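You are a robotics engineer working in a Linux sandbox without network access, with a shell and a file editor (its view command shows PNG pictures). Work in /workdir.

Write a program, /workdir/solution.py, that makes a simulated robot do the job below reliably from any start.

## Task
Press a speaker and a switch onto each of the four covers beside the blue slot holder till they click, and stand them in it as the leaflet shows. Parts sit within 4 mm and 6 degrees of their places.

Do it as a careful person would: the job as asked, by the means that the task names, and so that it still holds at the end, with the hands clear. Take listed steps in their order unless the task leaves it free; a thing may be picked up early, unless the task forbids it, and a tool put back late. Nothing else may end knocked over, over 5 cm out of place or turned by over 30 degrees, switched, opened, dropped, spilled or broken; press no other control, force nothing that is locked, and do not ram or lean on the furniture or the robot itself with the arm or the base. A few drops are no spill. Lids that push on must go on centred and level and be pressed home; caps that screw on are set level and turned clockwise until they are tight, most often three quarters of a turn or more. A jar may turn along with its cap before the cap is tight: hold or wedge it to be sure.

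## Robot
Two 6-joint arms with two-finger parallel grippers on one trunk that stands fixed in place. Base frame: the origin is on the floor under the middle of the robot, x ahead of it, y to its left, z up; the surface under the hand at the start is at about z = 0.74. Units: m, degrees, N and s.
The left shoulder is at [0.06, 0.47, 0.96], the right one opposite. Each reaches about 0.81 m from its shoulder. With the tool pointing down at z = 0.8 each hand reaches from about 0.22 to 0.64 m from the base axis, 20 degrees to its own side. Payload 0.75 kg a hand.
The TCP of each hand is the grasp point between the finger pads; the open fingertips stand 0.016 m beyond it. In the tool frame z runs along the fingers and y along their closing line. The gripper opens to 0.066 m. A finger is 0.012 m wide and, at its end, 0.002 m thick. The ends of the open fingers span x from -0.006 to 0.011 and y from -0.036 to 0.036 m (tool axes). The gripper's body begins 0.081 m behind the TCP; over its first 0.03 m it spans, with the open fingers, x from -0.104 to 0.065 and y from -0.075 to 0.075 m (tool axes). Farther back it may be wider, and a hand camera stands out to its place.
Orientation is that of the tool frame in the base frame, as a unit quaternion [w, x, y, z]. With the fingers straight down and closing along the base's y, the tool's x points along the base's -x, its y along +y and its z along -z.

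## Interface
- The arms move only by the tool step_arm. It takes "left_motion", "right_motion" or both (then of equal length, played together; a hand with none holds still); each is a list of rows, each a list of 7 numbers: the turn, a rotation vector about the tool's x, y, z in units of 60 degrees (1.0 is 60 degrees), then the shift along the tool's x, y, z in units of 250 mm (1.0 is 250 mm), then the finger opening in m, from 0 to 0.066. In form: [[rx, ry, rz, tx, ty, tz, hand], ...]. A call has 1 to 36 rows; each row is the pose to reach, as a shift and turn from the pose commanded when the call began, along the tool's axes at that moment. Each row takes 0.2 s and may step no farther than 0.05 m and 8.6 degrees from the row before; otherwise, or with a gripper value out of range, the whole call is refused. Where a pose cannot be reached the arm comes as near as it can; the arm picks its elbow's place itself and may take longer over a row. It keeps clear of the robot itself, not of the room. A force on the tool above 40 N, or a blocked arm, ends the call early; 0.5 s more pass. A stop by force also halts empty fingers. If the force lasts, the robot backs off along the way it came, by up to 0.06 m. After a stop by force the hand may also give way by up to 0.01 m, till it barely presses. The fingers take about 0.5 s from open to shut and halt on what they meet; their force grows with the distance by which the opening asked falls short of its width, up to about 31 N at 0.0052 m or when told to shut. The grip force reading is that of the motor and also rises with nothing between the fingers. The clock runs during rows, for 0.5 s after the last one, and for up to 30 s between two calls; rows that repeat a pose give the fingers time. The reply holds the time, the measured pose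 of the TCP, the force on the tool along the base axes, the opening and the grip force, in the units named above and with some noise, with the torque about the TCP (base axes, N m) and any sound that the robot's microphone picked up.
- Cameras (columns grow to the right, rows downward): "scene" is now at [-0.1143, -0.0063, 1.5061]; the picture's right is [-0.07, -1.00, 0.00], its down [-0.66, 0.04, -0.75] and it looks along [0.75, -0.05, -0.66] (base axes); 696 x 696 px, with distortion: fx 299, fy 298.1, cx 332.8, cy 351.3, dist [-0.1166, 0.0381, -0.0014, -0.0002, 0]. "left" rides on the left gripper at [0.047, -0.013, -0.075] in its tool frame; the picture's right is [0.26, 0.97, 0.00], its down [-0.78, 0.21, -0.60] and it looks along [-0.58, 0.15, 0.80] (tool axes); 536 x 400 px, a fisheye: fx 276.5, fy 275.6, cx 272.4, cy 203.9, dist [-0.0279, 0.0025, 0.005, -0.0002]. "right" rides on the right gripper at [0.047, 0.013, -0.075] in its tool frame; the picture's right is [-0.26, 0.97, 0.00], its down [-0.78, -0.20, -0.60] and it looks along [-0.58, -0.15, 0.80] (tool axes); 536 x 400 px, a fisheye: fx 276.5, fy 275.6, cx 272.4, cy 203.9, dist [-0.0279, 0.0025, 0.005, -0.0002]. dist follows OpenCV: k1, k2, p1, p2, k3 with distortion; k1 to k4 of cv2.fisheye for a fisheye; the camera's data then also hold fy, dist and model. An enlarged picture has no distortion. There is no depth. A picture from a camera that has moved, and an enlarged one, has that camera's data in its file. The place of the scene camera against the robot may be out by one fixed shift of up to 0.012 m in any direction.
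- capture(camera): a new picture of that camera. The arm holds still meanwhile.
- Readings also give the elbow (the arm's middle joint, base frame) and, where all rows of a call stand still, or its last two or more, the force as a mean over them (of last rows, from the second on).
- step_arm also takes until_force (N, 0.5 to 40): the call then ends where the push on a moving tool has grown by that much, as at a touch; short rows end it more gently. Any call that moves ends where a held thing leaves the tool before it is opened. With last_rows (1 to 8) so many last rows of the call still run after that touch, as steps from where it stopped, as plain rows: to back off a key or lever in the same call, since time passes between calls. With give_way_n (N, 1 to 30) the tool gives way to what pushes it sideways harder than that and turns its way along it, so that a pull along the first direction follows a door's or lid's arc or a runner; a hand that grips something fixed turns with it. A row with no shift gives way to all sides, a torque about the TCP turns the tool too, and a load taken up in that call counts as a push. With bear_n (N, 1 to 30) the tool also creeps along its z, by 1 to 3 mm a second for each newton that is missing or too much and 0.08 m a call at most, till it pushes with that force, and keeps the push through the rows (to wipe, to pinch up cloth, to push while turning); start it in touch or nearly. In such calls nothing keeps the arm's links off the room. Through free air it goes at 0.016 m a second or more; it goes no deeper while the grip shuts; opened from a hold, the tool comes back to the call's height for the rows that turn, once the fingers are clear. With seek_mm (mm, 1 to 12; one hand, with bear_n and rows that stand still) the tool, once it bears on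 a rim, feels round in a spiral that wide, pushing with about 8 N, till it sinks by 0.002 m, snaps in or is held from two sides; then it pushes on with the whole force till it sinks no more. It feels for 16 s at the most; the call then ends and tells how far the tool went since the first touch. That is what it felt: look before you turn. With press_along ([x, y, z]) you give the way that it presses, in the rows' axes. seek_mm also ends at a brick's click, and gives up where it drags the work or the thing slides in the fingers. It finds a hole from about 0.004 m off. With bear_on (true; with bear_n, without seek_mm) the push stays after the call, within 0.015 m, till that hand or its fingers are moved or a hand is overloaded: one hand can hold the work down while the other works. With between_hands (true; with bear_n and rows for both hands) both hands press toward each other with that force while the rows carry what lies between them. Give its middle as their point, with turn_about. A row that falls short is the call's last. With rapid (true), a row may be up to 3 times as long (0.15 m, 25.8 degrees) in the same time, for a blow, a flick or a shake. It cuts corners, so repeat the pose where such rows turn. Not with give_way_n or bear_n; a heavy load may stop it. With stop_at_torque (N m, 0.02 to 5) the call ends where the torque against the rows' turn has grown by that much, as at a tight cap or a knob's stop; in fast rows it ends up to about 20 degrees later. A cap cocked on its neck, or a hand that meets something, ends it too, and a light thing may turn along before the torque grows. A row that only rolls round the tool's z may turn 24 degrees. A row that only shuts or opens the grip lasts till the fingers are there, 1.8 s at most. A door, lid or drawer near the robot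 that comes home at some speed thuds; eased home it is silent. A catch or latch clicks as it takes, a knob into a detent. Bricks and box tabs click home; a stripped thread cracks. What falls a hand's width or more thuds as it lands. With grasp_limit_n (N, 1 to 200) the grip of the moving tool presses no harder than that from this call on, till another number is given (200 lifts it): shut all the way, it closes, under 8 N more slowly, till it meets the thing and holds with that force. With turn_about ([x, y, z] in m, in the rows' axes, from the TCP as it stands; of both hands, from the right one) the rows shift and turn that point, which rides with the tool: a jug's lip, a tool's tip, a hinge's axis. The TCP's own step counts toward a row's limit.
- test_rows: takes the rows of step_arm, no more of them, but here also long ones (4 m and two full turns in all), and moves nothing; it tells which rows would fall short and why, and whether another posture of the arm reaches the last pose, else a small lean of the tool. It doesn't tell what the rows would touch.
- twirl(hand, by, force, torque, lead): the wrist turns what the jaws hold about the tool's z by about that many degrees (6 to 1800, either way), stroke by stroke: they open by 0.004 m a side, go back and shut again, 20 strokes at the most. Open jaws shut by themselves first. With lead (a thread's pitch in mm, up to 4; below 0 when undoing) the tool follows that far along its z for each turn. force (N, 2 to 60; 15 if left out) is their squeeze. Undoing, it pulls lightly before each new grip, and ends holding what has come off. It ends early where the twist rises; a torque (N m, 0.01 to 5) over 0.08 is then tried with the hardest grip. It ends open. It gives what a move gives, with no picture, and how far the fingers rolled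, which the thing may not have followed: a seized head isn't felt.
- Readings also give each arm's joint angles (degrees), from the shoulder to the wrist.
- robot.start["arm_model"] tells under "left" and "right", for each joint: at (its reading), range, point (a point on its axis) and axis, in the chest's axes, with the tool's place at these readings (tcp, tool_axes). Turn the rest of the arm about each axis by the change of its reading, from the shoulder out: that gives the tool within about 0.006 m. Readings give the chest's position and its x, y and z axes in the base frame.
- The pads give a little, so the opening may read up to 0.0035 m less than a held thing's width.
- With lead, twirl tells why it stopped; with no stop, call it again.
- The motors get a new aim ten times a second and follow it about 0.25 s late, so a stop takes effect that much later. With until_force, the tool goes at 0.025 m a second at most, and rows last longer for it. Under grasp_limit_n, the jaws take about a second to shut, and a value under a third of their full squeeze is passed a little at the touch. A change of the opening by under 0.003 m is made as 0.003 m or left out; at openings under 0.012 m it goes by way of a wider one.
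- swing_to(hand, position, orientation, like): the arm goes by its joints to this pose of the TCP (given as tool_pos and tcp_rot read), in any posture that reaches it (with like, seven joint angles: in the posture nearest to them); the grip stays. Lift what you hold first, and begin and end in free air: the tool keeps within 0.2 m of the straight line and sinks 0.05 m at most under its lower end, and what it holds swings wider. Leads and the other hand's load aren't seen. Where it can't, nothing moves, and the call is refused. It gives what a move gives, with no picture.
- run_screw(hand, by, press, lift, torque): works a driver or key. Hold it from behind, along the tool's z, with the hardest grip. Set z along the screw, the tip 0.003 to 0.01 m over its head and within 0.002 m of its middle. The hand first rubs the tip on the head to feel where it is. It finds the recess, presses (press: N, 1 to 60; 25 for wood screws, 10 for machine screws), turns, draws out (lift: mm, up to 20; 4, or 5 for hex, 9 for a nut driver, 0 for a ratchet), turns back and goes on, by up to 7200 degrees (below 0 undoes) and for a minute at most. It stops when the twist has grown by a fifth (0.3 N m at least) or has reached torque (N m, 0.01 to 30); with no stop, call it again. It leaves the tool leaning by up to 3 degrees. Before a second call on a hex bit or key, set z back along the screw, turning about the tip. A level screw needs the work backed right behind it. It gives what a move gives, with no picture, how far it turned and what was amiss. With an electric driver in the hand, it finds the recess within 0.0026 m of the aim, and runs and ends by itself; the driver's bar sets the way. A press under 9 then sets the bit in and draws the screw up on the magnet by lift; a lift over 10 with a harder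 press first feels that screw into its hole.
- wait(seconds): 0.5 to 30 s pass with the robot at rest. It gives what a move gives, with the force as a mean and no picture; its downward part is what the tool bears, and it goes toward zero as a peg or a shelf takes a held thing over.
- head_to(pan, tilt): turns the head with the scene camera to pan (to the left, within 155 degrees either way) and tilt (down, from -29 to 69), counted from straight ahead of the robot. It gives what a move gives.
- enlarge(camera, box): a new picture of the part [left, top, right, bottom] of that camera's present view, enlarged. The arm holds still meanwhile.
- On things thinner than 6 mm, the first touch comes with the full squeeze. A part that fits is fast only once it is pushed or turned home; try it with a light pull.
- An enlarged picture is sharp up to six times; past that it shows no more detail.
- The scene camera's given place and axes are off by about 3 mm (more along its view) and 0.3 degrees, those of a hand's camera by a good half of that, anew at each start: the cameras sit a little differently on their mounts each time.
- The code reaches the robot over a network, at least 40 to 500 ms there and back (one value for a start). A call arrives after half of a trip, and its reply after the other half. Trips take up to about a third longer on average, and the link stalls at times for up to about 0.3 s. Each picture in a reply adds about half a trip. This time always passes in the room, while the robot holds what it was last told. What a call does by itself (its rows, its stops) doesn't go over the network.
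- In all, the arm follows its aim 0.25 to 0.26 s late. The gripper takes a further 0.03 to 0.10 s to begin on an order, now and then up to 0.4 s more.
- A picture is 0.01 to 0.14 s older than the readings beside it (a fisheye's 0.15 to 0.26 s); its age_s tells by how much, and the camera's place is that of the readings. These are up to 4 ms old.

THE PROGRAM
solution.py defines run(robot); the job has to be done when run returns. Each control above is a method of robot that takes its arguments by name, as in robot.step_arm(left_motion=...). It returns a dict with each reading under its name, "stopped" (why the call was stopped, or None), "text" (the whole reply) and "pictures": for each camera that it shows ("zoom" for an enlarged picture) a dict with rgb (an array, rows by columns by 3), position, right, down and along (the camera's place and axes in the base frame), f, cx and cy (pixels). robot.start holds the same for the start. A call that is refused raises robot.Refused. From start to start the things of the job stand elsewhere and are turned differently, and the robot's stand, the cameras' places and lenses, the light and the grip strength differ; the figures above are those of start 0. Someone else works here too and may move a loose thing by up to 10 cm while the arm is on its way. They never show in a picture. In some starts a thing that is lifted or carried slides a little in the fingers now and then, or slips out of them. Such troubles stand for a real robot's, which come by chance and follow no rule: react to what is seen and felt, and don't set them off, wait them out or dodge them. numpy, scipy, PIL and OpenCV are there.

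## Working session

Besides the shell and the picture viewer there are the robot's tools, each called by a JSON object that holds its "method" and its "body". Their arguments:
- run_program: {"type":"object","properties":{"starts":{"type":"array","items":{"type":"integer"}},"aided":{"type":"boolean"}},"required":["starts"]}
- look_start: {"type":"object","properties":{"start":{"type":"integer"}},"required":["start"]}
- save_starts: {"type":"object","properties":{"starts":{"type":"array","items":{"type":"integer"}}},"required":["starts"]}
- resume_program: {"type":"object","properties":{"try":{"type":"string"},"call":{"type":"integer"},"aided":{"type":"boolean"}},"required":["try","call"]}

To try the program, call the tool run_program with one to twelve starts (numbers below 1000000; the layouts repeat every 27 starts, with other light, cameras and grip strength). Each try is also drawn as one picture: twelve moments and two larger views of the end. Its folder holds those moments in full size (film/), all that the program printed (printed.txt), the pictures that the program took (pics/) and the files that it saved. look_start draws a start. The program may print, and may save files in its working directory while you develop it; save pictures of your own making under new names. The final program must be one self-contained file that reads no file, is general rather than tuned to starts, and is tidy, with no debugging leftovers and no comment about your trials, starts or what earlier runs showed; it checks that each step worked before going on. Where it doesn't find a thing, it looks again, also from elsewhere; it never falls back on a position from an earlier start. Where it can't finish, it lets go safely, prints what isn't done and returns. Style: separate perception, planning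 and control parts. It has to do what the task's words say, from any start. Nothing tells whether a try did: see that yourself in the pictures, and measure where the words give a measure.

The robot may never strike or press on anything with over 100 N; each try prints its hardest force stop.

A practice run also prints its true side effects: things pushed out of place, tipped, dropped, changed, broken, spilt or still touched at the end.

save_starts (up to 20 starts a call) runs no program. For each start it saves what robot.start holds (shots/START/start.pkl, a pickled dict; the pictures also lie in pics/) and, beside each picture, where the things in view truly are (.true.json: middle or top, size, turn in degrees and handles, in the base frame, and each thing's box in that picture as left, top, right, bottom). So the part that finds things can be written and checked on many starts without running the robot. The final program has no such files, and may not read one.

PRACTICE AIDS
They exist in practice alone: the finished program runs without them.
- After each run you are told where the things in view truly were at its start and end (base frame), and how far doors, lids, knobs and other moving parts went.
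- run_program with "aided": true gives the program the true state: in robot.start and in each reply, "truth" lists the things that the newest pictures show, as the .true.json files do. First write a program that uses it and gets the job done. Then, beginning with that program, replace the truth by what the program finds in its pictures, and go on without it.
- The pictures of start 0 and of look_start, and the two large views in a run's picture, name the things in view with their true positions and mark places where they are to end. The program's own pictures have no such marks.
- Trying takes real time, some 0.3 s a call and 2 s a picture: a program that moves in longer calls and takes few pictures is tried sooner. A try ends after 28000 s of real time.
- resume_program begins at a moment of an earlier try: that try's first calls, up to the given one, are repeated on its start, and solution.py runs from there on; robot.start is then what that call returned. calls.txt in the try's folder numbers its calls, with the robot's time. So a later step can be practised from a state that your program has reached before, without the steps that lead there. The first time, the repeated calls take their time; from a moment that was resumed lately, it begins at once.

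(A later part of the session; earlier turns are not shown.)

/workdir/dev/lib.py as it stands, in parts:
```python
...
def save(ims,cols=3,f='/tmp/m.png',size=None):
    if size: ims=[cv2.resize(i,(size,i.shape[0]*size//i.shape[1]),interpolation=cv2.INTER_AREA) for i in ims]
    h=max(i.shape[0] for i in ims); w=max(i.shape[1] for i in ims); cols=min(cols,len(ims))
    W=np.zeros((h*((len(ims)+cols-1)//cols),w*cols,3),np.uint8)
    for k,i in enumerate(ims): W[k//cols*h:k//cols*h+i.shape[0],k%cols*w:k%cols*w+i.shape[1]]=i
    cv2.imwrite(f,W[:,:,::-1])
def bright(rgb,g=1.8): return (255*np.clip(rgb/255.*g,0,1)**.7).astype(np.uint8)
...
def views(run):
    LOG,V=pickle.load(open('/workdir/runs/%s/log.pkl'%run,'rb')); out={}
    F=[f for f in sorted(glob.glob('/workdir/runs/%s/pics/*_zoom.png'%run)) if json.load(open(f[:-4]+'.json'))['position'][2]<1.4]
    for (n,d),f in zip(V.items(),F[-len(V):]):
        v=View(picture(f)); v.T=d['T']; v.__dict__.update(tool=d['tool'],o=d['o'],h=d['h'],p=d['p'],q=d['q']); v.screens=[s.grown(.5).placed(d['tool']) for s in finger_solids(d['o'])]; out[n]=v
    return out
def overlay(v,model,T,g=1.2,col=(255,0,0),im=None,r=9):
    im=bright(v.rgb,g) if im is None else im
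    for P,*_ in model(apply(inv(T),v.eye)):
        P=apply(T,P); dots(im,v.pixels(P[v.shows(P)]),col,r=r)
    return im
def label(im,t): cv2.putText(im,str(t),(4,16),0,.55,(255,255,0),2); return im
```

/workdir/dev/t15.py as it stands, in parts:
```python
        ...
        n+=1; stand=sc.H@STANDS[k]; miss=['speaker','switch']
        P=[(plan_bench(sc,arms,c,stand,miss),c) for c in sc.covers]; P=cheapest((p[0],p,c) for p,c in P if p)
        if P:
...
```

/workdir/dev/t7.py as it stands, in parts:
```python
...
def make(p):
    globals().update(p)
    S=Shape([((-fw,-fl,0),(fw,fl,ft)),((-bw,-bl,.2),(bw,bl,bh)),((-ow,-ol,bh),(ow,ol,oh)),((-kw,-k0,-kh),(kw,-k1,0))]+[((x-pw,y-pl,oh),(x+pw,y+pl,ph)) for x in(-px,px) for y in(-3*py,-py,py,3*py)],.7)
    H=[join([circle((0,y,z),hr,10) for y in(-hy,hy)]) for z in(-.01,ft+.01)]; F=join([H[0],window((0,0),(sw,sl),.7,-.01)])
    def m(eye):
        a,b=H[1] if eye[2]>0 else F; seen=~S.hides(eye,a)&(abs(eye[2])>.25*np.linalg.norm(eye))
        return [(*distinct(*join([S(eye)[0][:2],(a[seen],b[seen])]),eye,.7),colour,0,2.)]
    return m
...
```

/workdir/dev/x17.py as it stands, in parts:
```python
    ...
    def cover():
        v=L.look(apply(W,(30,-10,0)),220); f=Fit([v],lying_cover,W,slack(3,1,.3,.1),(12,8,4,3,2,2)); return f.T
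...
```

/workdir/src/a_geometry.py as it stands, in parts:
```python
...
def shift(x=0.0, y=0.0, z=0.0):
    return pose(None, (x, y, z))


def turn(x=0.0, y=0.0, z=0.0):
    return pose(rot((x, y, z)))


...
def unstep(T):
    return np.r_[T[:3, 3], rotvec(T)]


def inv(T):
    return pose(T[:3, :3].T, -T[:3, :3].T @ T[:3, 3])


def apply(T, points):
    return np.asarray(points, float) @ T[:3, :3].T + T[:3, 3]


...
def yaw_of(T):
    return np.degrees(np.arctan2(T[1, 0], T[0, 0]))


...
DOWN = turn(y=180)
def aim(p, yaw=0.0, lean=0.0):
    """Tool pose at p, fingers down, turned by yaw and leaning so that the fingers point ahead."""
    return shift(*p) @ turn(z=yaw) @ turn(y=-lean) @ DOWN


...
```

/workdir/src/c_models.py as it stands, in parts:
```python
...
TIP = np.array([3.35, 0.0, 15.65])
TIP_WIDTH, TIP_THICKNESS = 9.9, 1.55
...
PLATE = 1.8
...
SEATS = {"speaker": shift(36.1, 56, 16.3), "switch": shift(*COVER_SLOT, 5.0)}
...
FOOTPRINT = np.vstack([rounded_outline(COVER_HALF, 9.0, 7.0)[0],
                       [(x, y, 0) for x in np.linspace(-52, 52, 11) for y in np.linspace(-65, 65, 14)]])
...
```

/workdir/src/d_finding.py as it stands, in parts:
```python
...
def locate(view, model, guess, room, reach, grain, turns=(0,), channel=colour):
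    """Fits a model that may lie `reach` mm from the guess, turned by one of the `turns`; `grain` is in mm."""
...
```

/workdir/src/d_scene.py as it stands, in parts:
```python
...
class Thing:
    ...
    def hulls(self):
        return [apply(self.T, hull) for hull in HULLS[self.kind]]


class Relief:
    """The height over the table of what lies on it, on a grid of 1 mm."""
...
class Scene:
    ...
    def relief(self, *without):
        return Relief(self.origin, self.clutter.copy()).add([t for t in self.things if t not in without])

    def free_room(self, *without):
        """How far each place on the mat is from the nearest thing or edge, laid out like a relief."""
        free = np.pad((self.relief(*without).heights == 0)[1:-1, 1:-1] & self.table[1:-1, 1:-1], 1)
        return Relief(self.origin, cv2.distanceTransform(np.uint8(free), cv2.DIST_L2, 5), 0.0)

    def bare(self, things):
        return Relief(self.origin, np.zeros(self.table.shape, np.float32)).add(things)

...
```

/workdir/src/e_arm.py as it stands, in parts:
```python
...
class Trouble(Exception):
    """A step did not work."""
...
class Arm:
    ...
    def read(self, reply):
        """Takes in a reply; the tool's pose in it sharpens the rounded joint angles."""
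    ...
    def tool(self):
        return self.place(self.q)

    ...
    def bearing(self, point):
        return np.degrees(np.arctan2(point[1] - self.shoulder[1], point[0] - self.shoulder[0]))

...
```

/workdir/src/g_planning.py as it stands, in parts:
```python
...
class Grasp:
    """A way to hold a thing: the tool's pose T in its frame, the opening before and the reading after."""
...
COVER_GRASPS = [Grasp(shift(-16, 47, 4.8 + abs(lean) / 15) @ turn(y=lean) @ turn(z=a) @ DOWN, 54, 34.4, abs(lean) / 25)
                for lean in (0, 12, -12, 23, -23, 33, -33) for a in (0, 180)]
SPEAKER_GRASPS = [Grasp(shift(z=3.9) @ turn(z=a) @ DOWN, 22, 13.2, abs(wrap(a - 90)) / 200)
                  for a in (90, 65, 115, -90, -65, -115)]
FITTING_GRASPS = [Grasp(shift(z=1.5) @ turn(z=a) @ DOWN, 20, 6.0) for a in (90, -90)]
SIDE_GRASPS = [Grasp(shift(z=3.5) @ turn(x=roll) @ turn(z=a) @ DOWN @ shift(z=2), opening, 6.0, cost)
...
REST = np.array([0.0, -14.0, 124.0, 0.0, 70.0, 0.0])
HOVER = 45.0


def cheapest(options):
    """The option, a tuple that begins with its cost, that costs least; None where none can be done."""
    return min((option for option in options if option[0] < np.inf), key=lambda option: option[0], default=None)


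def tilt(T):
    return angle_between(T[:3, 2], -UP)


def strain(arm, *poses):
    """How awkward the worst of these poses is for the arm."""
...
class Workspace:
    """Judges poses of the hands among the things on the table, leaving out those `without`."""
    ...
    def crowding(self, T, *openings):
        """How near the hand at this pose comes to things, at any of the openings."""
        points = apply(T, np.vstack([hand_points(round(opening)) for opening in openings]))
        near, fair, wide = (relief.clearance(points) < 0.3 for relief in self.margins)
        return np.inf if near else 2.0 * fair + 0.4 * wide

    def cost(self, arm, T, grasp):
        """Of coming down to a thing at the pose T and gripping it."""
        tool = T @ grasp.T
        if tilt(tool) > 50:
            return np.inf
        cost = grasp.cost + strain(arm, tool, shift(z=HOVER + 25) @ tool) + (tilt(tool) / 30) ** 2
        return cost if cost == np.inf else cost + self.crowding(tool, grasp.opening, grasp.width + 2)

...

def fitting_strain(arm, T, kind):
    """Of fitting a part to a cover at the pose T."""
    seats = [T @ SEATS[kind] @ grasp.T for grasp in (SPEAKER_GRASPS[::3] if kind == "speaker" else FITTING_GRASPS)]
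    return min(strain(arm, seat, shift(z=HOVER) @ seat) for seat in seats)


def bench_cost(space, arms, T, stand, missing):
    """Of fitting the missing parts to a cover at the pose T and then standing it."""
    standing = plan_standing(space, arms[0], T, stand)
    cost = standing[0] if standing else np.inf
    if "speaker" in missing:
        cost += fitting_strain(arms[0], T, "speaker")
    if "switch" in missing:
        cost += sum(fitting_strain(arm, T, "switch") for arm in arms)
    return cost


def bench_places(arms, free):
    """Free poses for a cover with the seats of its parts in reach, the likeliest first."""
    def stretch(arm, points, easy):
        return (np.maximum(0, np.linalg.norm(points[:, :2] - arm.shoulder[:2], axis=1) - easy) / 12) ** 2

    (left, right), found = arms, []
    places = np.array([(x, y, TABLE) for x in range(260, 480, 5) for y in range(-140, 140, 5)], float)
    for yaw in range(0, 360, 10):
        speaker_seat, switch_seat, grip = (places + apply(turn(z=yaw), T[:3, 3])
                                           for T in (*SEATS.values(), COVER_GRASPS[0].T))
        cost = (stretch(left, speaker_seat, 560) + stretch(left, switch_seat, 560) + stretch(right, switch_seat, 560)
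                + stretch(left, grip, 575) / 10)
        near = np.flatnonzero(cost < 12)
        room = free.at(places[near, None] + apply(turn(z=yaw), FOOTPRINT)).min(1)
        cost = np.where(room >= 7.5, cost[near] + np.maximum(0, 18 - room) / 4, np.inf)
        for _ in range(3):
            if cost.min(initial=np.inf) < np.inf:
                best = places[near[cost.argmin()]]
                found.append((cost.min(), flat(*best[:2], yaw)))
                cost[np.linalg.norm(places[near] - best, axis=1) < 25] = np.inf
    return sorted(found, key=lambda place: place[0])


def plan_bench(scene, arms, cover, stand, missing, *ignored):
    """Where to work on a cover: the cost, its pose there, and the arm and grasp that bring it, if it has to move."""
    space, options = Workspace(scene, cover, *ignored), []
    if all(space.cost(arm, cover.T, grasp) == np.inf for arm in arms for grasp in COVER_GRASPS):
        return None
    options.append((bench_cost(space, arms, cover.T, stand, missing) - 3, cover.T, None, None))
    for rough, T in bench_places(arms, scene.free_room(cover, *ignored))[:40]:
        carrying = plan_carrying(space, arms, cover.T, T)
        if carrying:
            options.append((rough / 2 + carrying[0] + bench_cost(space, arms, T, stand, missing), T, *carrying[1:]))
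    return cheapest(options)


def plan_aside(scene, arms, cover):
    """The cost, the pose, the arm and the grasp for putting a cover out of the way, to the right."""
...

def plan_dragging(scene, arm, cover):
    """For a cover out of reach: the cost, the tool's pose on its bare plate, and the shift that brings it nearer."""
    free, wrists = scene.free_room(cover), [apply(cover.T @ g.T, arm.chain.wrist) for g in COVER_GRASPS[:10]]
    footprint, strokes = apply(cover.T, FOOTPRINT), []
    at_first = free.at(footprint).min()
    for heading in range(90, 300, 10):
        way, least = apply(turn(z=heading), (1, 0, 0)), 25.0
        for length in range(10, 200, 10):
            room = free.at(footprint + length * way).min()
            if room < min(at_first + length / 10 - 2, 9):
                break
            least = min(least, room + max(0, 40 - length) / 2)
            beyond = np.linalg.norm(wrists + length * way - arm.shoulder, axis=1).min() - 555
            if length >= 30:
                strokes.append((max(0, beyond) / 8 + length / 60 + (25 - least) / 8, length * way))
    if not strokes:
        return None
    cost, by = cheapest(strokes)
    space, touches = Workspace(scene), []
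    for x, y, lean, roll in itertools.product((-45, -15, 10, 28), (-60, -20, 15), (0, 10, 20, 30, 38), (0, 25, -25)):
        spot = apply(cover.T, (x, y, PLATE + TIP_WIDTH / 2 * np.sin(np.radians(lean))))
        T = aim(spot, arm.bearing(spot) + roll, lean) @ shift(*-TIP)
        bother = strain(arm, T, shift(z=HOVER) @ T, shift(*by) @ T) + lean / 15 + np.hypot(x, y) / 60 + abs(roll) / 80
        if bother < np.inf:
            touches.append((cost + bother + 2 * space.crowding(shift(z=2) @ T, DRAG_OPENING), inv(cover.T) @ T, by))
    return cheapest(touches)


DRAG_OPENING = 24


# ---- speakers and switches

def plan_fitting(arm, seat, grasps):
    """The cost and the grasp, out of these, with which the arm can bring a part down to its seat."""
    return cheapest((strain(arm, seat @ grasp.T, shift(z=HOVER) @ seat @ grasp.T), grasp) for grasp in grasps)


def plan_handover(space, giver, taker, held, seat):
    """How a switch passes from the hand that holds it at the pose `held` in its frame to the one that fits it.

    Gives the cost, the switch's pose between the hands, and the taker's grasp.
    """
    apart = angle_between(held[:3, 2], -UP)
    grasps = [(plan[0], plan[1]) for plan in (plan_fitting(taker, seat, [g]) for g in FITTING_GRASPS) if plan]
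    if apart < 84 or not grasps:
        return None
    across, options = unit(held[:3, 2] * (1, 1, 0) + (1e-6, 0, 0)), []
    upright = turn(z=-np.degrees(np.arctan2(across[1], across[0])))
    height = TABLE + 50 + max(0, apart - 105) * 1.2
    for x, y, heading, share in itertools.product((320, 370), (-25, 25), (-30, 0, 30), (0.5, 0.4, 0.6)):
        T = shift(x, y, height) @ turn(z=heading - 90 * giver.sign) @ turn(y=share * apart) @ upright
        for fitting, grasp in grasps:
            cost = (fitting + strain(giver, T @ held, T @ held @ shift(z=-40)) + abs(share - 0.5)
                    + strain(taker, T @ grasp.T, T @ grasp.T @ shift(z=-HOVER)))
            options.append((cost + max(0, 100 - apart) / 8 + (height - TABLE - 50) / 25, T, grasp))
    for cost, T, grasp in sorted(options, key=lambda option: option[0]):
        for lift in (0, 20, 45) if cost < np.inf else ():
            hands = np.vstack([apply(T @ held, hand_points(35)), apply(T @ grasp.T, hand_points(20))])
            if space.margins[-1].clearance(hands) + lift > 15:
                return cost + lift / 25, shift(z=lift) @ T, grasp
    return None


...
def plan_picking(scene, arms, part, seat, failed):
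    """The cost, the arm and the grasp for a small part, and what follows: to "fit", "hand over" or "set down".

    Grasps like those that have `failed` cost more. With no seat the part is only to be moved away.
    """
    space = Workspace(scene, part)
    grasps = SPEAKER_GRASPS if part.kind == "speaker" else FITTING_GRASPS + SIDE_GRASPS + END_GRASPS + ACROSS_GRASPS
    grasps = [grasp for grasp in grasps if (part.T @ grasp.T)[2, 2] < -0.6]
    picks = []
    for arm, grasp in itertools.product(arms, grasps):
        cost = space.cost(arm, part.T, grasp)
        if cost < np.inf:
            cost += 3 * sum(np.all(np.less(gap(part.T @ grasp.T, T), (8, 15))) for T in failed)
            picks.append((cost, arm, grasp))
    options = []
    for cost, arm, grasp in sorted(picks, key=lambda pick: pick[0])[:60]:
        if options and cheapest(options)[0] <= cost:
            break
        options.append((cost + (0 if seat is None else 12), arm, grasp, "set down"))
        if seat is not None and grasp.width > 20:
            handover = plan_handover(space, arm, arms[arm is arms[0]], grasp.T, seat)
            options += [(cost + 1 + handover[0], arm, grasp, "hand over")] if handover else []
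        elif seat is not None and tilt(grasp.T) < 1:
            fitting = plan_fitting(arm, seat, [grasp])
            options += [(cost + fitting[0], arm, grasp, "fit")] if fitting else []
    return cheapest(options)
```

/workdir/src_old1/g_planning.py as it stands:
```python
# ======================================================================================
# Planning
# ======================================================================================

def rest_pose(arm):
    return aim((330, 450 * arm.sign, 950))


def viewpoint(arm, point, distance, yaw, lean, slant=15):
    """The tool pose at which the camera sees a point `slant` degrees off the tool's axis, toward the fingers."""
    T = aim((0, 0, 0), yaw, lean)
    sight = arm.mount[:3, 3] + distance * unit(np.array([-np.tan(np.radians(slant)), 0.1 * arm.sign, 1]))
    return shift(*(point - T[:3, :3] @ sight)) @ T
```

```bash
cd /workdir && python3 - <<'E'
p='src/d_scene.py'; s=open(p).read()
old=s[s.index("    def free_room"):s.index("    def bare(")]
s=s.replace(old,'''    def free_room(self, *without, overhang=0):
        """How far each place on the mat is from the nearest thing or edge, laid out like a relief."""
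        free = (self.relief(*without).heights == 0) & (self.table | np.roll(self.table, -overhang, 1))
        distances = cv2.distanceTransform(np.pad(np.uint8(free)[1:-1, 1:-1], 1), cv2.DIST_L2, 5)
        return Relief(self.origin, distances, 0.0)

''')
open(p,'w').write(s)
p='src/g_planning.py'; s=open(p).read()
s=s.replace("FITTING_GRASPS = [Grasp(shift(z=1.5) @ turn(z=a) @ DOWN, 20, 6.0) for a in (90, -90)]",
'''FITTING_GRASPS = [Grasp(shift(z=1.5) @ turn(x=lean) @ turn(z=a) @ DOWN, 20, 6.0, abs(lean) / 8)
                  for lean in (0, 15, -15) for a in (90, -90)]''')
old=s[s.index("def fitting_strain"):s.index("def bench_cost")]
s=s.replace(old,'''def plan_fitting(arm, seat, grasps):
    """The cost and the grasp, out of these, with which the arm can bring a part down to its seat."""
    return cheapest((grasp.cost + strain(arm, seat @ grasp.T, shift(z=HOVER) @ seat @ grasp.T), grasp)
                    for grasp in grasps) or (np.inf, None)


''')
old=s[s.rindex("def plan_fitting"):s.index("def plan_handover")]
s=s[:s.rindex("def plan_fitting")]+s[s.index("def plan_handover"):]
s=s.replace('''        cost += fitting_strain(arms[0], T, "speaker")''','''        cost += plan_fitting(arms[0], T @ SEATS["speaker"], SPEAKER_GRASPS[::3])[0]''')
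s=s.replace('''        cost += sum(fitting_strain(arm, T, "switch") for arm in arms)''','''        costs = [plan_fitting(arm, T @ SEATS["switch"], FITTING_GRASPS)[0] for arm in arms]
        cost += min(costs[0] / 2, 6) + costs[1]''')
s=s.replace('''        cost = (stretch(left, speaker_seat, 560) + stretch(left, switch_seat, 560) + stretch(right, switch_seat, 560)
                + stretch(left, grip, 575) / 10)''','''        cost = (stretch(left, speaker_seat, 560) + np.minimum(stretch(left, switch_seat, 560) / 2, 6)
                + stretch(right, switch_seat, 560) + stretch(left, grip, 575) / 10)''')
s=s.replace("cost < 12)","cost < 14)").replace("scene.free_room(cover, *ignored))[:40]","scene.free_room(cover, *ignored, overhang=16))[:40]")
s=s.replace('''    if all(space.cost(arm, cover.T, grasp) == np.inf for arm in arms for grasp in COVER_GRASPS):
        return None
''','')
s=s.replace('''def plan_bench(scene''','''def in_reach(scene, arms, cover):
    space = Workspace(scene, cover)
    return any(space.cost(arm, cover.T, grasp) < 5 for arm in arms for grasp in COVER_GRASPS)


def plan_bench(scene''')
s=s.replace('''def plan_dragging(scene, arm, cover):
    """For a cover out of reach: the cost, the tool's pose on its bare plate, and the shift that brings it nearer."""
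    free, wrists = scene.free_room(cover), [apply(cover.T @ g.T, arm.chain.wrist) for g in COVER_GRASPS[:10]]
''','''def plan_dragging(scene, arms, cover):
    """For a cover out of reach: the cost, the arm, its tool's pose on the bare plate, and the shift to make."""
    free, right = scene.free_room(cover), arms[1]
    wrists = [apply(cover.T @ grasp.T, right.chain.wrist) for grasp in COVER_GRASPS[:10]]
''').replace("length * way - arm.shoulder","length * way - right.shoulder")
old=s[s.index("    for x, y, lean, roll in itertools.product((-45"):s.index("DRAG_OPENING = 24")]
s=s.replace(old,'''    for arm, x, y, lean, roll in itertools.product(arms, (-45, -15, 10, 28), (-60, -20, 15), (0, 10, 20, 30, 38),
                                                   (0, 25, -25)):
        spot = apply(cover.T, (x, y, PLATE + TIP_WIDTH / 2 * np.sin(np.radians(lean))))
        T = aim(spot, arm.bearing(spot) + roll, lean) @ shift(*-TIP)
        bother = strain(arm, T, shift(z=HOVER) @ T, shift(*by) @ T) + lean / 15 + np.hypot(x, y) / 60 + abs(roll) / 80
        if bother < np.inf:
            bother += 2 * space.crowding(shift(z=2) @ T, DRAG_OPENING) + 2 * (arm is not right)
            touches.append((cost + bother, arm, inv(cover.T) @ T, by))
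    return cheapest(touches)


''').replace("DRAG_OPENING = 24\n\n\n","").replace("HOVER = 45.0\n","HOVER = 45.0\nDRAG_OPENING = 24.0\n")
s=s.replace('''    grasps = [(plan[0], plan[1]) for plan in (plan_fitting(taker, seat, [g]) for g in FITTING_GRASPS) if plan]
''','''    fittings = sorted((plan_fitting(taker, seat, [grasp]) for grasp in FITTING_GRASPS), key=lambda plan: plan[0])[:2]
''').replace("if apart < 84 or not grasps:","if apart < 84 or fittings[0][1] is None:").replace("for fitting, grasp in grasps:","for fitting, grasp in (plan for plan in fittings if plan[1]):")
s=s.replace('''        elif seat is not None and tilt(grasp.T) < 1:
            fitting = plan_fitting(arm, seat, [grasp])
            options += [(cost + fitting[0], arm, grasp, "fit")] if fitting else []
''','''        elif seat is not None and grasp in FITTING_GRASPS + SPEAKER_GRASPS:
            options.append((cost + plan_fitting(arm, seat, [grasp])[0], arm, grasp, "fit"))
''')
s=s.replace('''# ---- speakers and switches
''','''def plan_next_cover(scene, arms, covers, stand, missing):
    """What to do next so that one of these covers comes to lie where it can be worked on: a name and its details."""
    def benches(ignored):
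        plans = [(plan_bench(scene, arms, cover, stand, missing, *ignored), cover) for cover in near]
        return cheapest((plan[0], cover, *plan[1:]) for plan, cover in plans if plan) or (np.inf,)

    def in_the_way(things, T):
        return min(things, key=lambda thing: min(np.linalg.norm(apply(T, FOOTPRINT) - p, axis=1).min()
                                                 for p in thing.hulls()[0][::4]))

    near, loose = [cover for cover in covers if in_reach(scene, arms, cover)], scene.switches + scene.speakers
    plain = benches([])
    if plain[0] > 10:
        cleared = benches(loose)
        if cleared[0] + 8 < plain[0]:
            return "clear", in_the_way(loose, cleared[2]), cleared[2]
    if plain[0] < np.inf:
        return "bring", *plain[1:]
    crowded = benches(loose + scene.covers)
    if crowded[0] < np.inf and scene.covers[1:]:
        other = in_the_way([cover for cover in scene.covers if cover is not crowded[1]], crowded[2])
        aside = plan_aside(scene, arms, other)
        if aside:
            return "put aside", other, *aside[1:]
    drags = [(plan_dragging(scene, arms, cover), cover) for cover in covers if cover not in near]
    drag = cheapest((plan[0], cover, *plan[1:]) for plan, cover in drags if plan)
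    if not drag:
        raise Trouble("no cover can be brought to where both hands reach")
    return "drag", *drag[1:]


# ---- speakers and switches
''')
open(p,'w').write(s)
p='dev/t15.py'; s=open(p).read()
s=s[:s.index("        P=[(plan_bench(sc")]+'''        try: what,c,*r=plan_next_cover(sc,arms,sc.covers,stand,miss)
        except Trouble: out.append('STUCK'); break
        if what=='bring':
            W,arm,g=r; out.append('(%d %d %d c%.0f %s)'%(*W[:2,3],yaw_of(W),bench_cost(Workspace(sc,c),arms,W,stand,miss),arm.side[0]+'%d'%tilt(g.T) if arm else '-')); sc.covers.remove(c); sc.fixed.append(Thing('cover',stand)); k+=1
        elif what=='clear': sc.switches.remove(c); out.append('CLEAR')
        elif what=='drag': a,T,by=r; c.T=shift(*by*.93)@c.T; out.append('drag %s%d %d,%d'%(a.side[0],tilt(T),*by[:2]))
        else: c.T=r[0]; out.append('ASIDE')
    print(s,'%.0fs'%(time.time()-t),*out,flush=True)
'''
open(p,'w').write(s)
E
python3 dev/t15.py 0 1 3 4 6 9 > /tmp/a.txt 2>&1 & python3 dev/t15.py 10 13 14 15 17 18 2>&1 | tail -6; wait; tail -6 /tmp/a.txt
```

```text
10 4s (340 40 -90 c2 l12) (340 20 180 c2 r0) (350 -40 90 c2 r23) drag l38 -145,-122 (335 5 0 c2 l33)
13 5s (310 -80 80 c3 r0) (310 -80 80 c2 r0) (310 -80 80 c2 r12) drag r0 -68,-12 (310 -80 80 c2 r12)
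14 5s (290 -100 90 c4 r0) (290 -100 90 c3 r0) (290 -100 90 c3 r0) (290 -100 90 c3 r33)
15 6s CLEAR (350 -40 90 c3 r23) (350 -40 90 c2 r0) (360 -40 100 c2 r23) drag r20 -34,-93 (350 -40 90 c2 r23)
17 6s (400 -50 90 c6 r12) (400 -50 90 c6 r0) (400 -50 90 c6 r0) drag r20 -140,-51 (400 -50 90 c6 r12)
18 7s CLEAR (305 -80 80 c3 r0) (305 -80 80 c2 r0) (305 -80 80 c2 r0) (305 -80 80 c2 r23)
0 4s (350 -45 90 c3 r12) (350 -45 90 c2 r0) drag r0 -88,-15 (350 -45 90 c2 r12) drag r20 -131,-47 (350 -45 90 c2 r12)
1 6s CLEAR (350 -45 90 c3 r0) (350 -45 90 c2 r0) drag r0 -70,0 (350 -45 90 c2 r12) drag r10 -68,-57 (350 -45 90 c2 r12)
3 4s (355 55 -80 c2 l0) (340 25 180 c2 r0) drag r10 -88,-15 (350 -40 90 c2 r12) drag r38 -137,-115 (340 25 180 c2 r23)
4 3s (295 -100 90 c4 r0) (295 -100 90 c4 r0) (295 -100 90 c3 r0) drag r20 -53,-44 (295 -100 90 c3 r12)
6 5s (300 -5 90 c1 l0) (300 -30 90 c1 r0) (300 -30 90 c1 r0) (320 -20 130 c1 r33)
9 3s (350 -85 80 c7 r0) (350 -85 80 c5 r0) (350 -85 80 c4 r0) drag r10 -103,-37 (350 -85 80 c4 r12)
```

```bash
cd /workdir && cat dev/x7.py; grep -h "speaker\|in hand\|cover \|switch " runs/013_start27/log.txt runs/015_start27/log.txt runs/021_start27/log.txt | cut -c1-200
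```

```text
def experiment(robot):
    job=begin(robot); job.survey(); job.calibrate(); c=job.calibration; L,R=job.arms
    for a,v in zip(job.arms,c.values[:24].reshape(2,12)): say(a.side,v)
    say('misfit',np.linalg.norm(c.misfits(),axis=1))
    job.overview(apply(job.holder,(-60,-200,0)),330); job.overview(apply(job.holder,(100,-200,0)),330)
    keep(job,'cal')
    for t in truth('switch'):
        p=1000*np.array(t['centre'])
        for roll in (20,-50):
            for lean in (0,10,20,30):
                T=viewpoint(L,p,140,L.bearing(p)+roll,lean,20)
                if L.posture(T) is not None: break
            L.travel(T,800); L.look(p,60)
    say(list(robot.last.keys()),robot.last['text'])
[63 101s] speaker 0.47 [-0.49  0.12 -1.55 -0.4  -0.06  1.01]
[68 105s] speaker 0.41 [-0.43  0.22  0.07  0.06 -0.04 -1.  ]
[71 108s] in hand 0.56 [ 0.17 -0.93  0.13 -1.41 -3.28 -0.74] [0.04 0.06 0.12 0.31 0.4  0.23]
[73 113s] cover 1.00 130 [ 1.26  1.23 -0.81  0.11 -0.06 -0.13] [0.07 0.07 0.24 0.2  0.23 0.07]
[98 0s] tool x in switch [-0.  1. -0.]
[100 138s] switch 0.48 [-0.17  0.59 -0.09  0.12  0.1  -0.  ]
[110 147s] in hand 0.11 [-0.28 -0.29 -0.16 -2.69  6.37  2.06] [0.08 0.18 0.33 0.34 0.44 0.22]
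[112 151s] cover 0.98 118 [ 5.58  1.27 -0.47  0.1   0.04 -0.18] [0.16 0.11 0.2  0.23 0.25 0.11]
[118 156s] cover 0.91 69 [ 0.12  0.48  0.22  0.05  0.03 -0.02] [0.18 0.23 0.2  0.21 0.25 0.2 ]
[208 235s] in hand 0.91 107 [ 0.18  2.14  0.24 -0.07 -0.11 -0.24]
```

```bash
cd /workdir && python3 - <<'E'
exec(open('dev/lib.py').read())
V=views('015_start27'); print(list(V)); ims=[]
GS=shift(0,0,1.5)@turn(z=-90)@DOWN@shift(*-TIP)
for n in (100,106,110,119):
    n=min(V,key=lambda k:abs(k-n)); v=V[n]; T=v.tool@inv(GS)
    ims.append(label(bright(v.rgb,1.6),n))
    if n>=106:
        f=locate(v,switch,T,(1.5,1.5,1,3,3,3),3,.4); print(n,f.share,f.hits,unstep(inv(T)@f.T)); ims.append(overlay(v,switch,f.T,1.6,r=20))
save(ims,4,size=390)
E
```

```text
[100, 107, 110, 112, 113, 118, 119, 131, 137, 146, 154, 158]
107 0.4141791044776119 111 [-0.98 -1.7  -0.8   0.56 -0.4  -0.09]
110 0.5555555555555556 110 [ 0.17 -2.34 -0.47 -1.97 -0.92 -0.13]
119 0.5515463917525774 107 [ 0.11 -2.27 -0.2   0.02  0.04  0.12]
```

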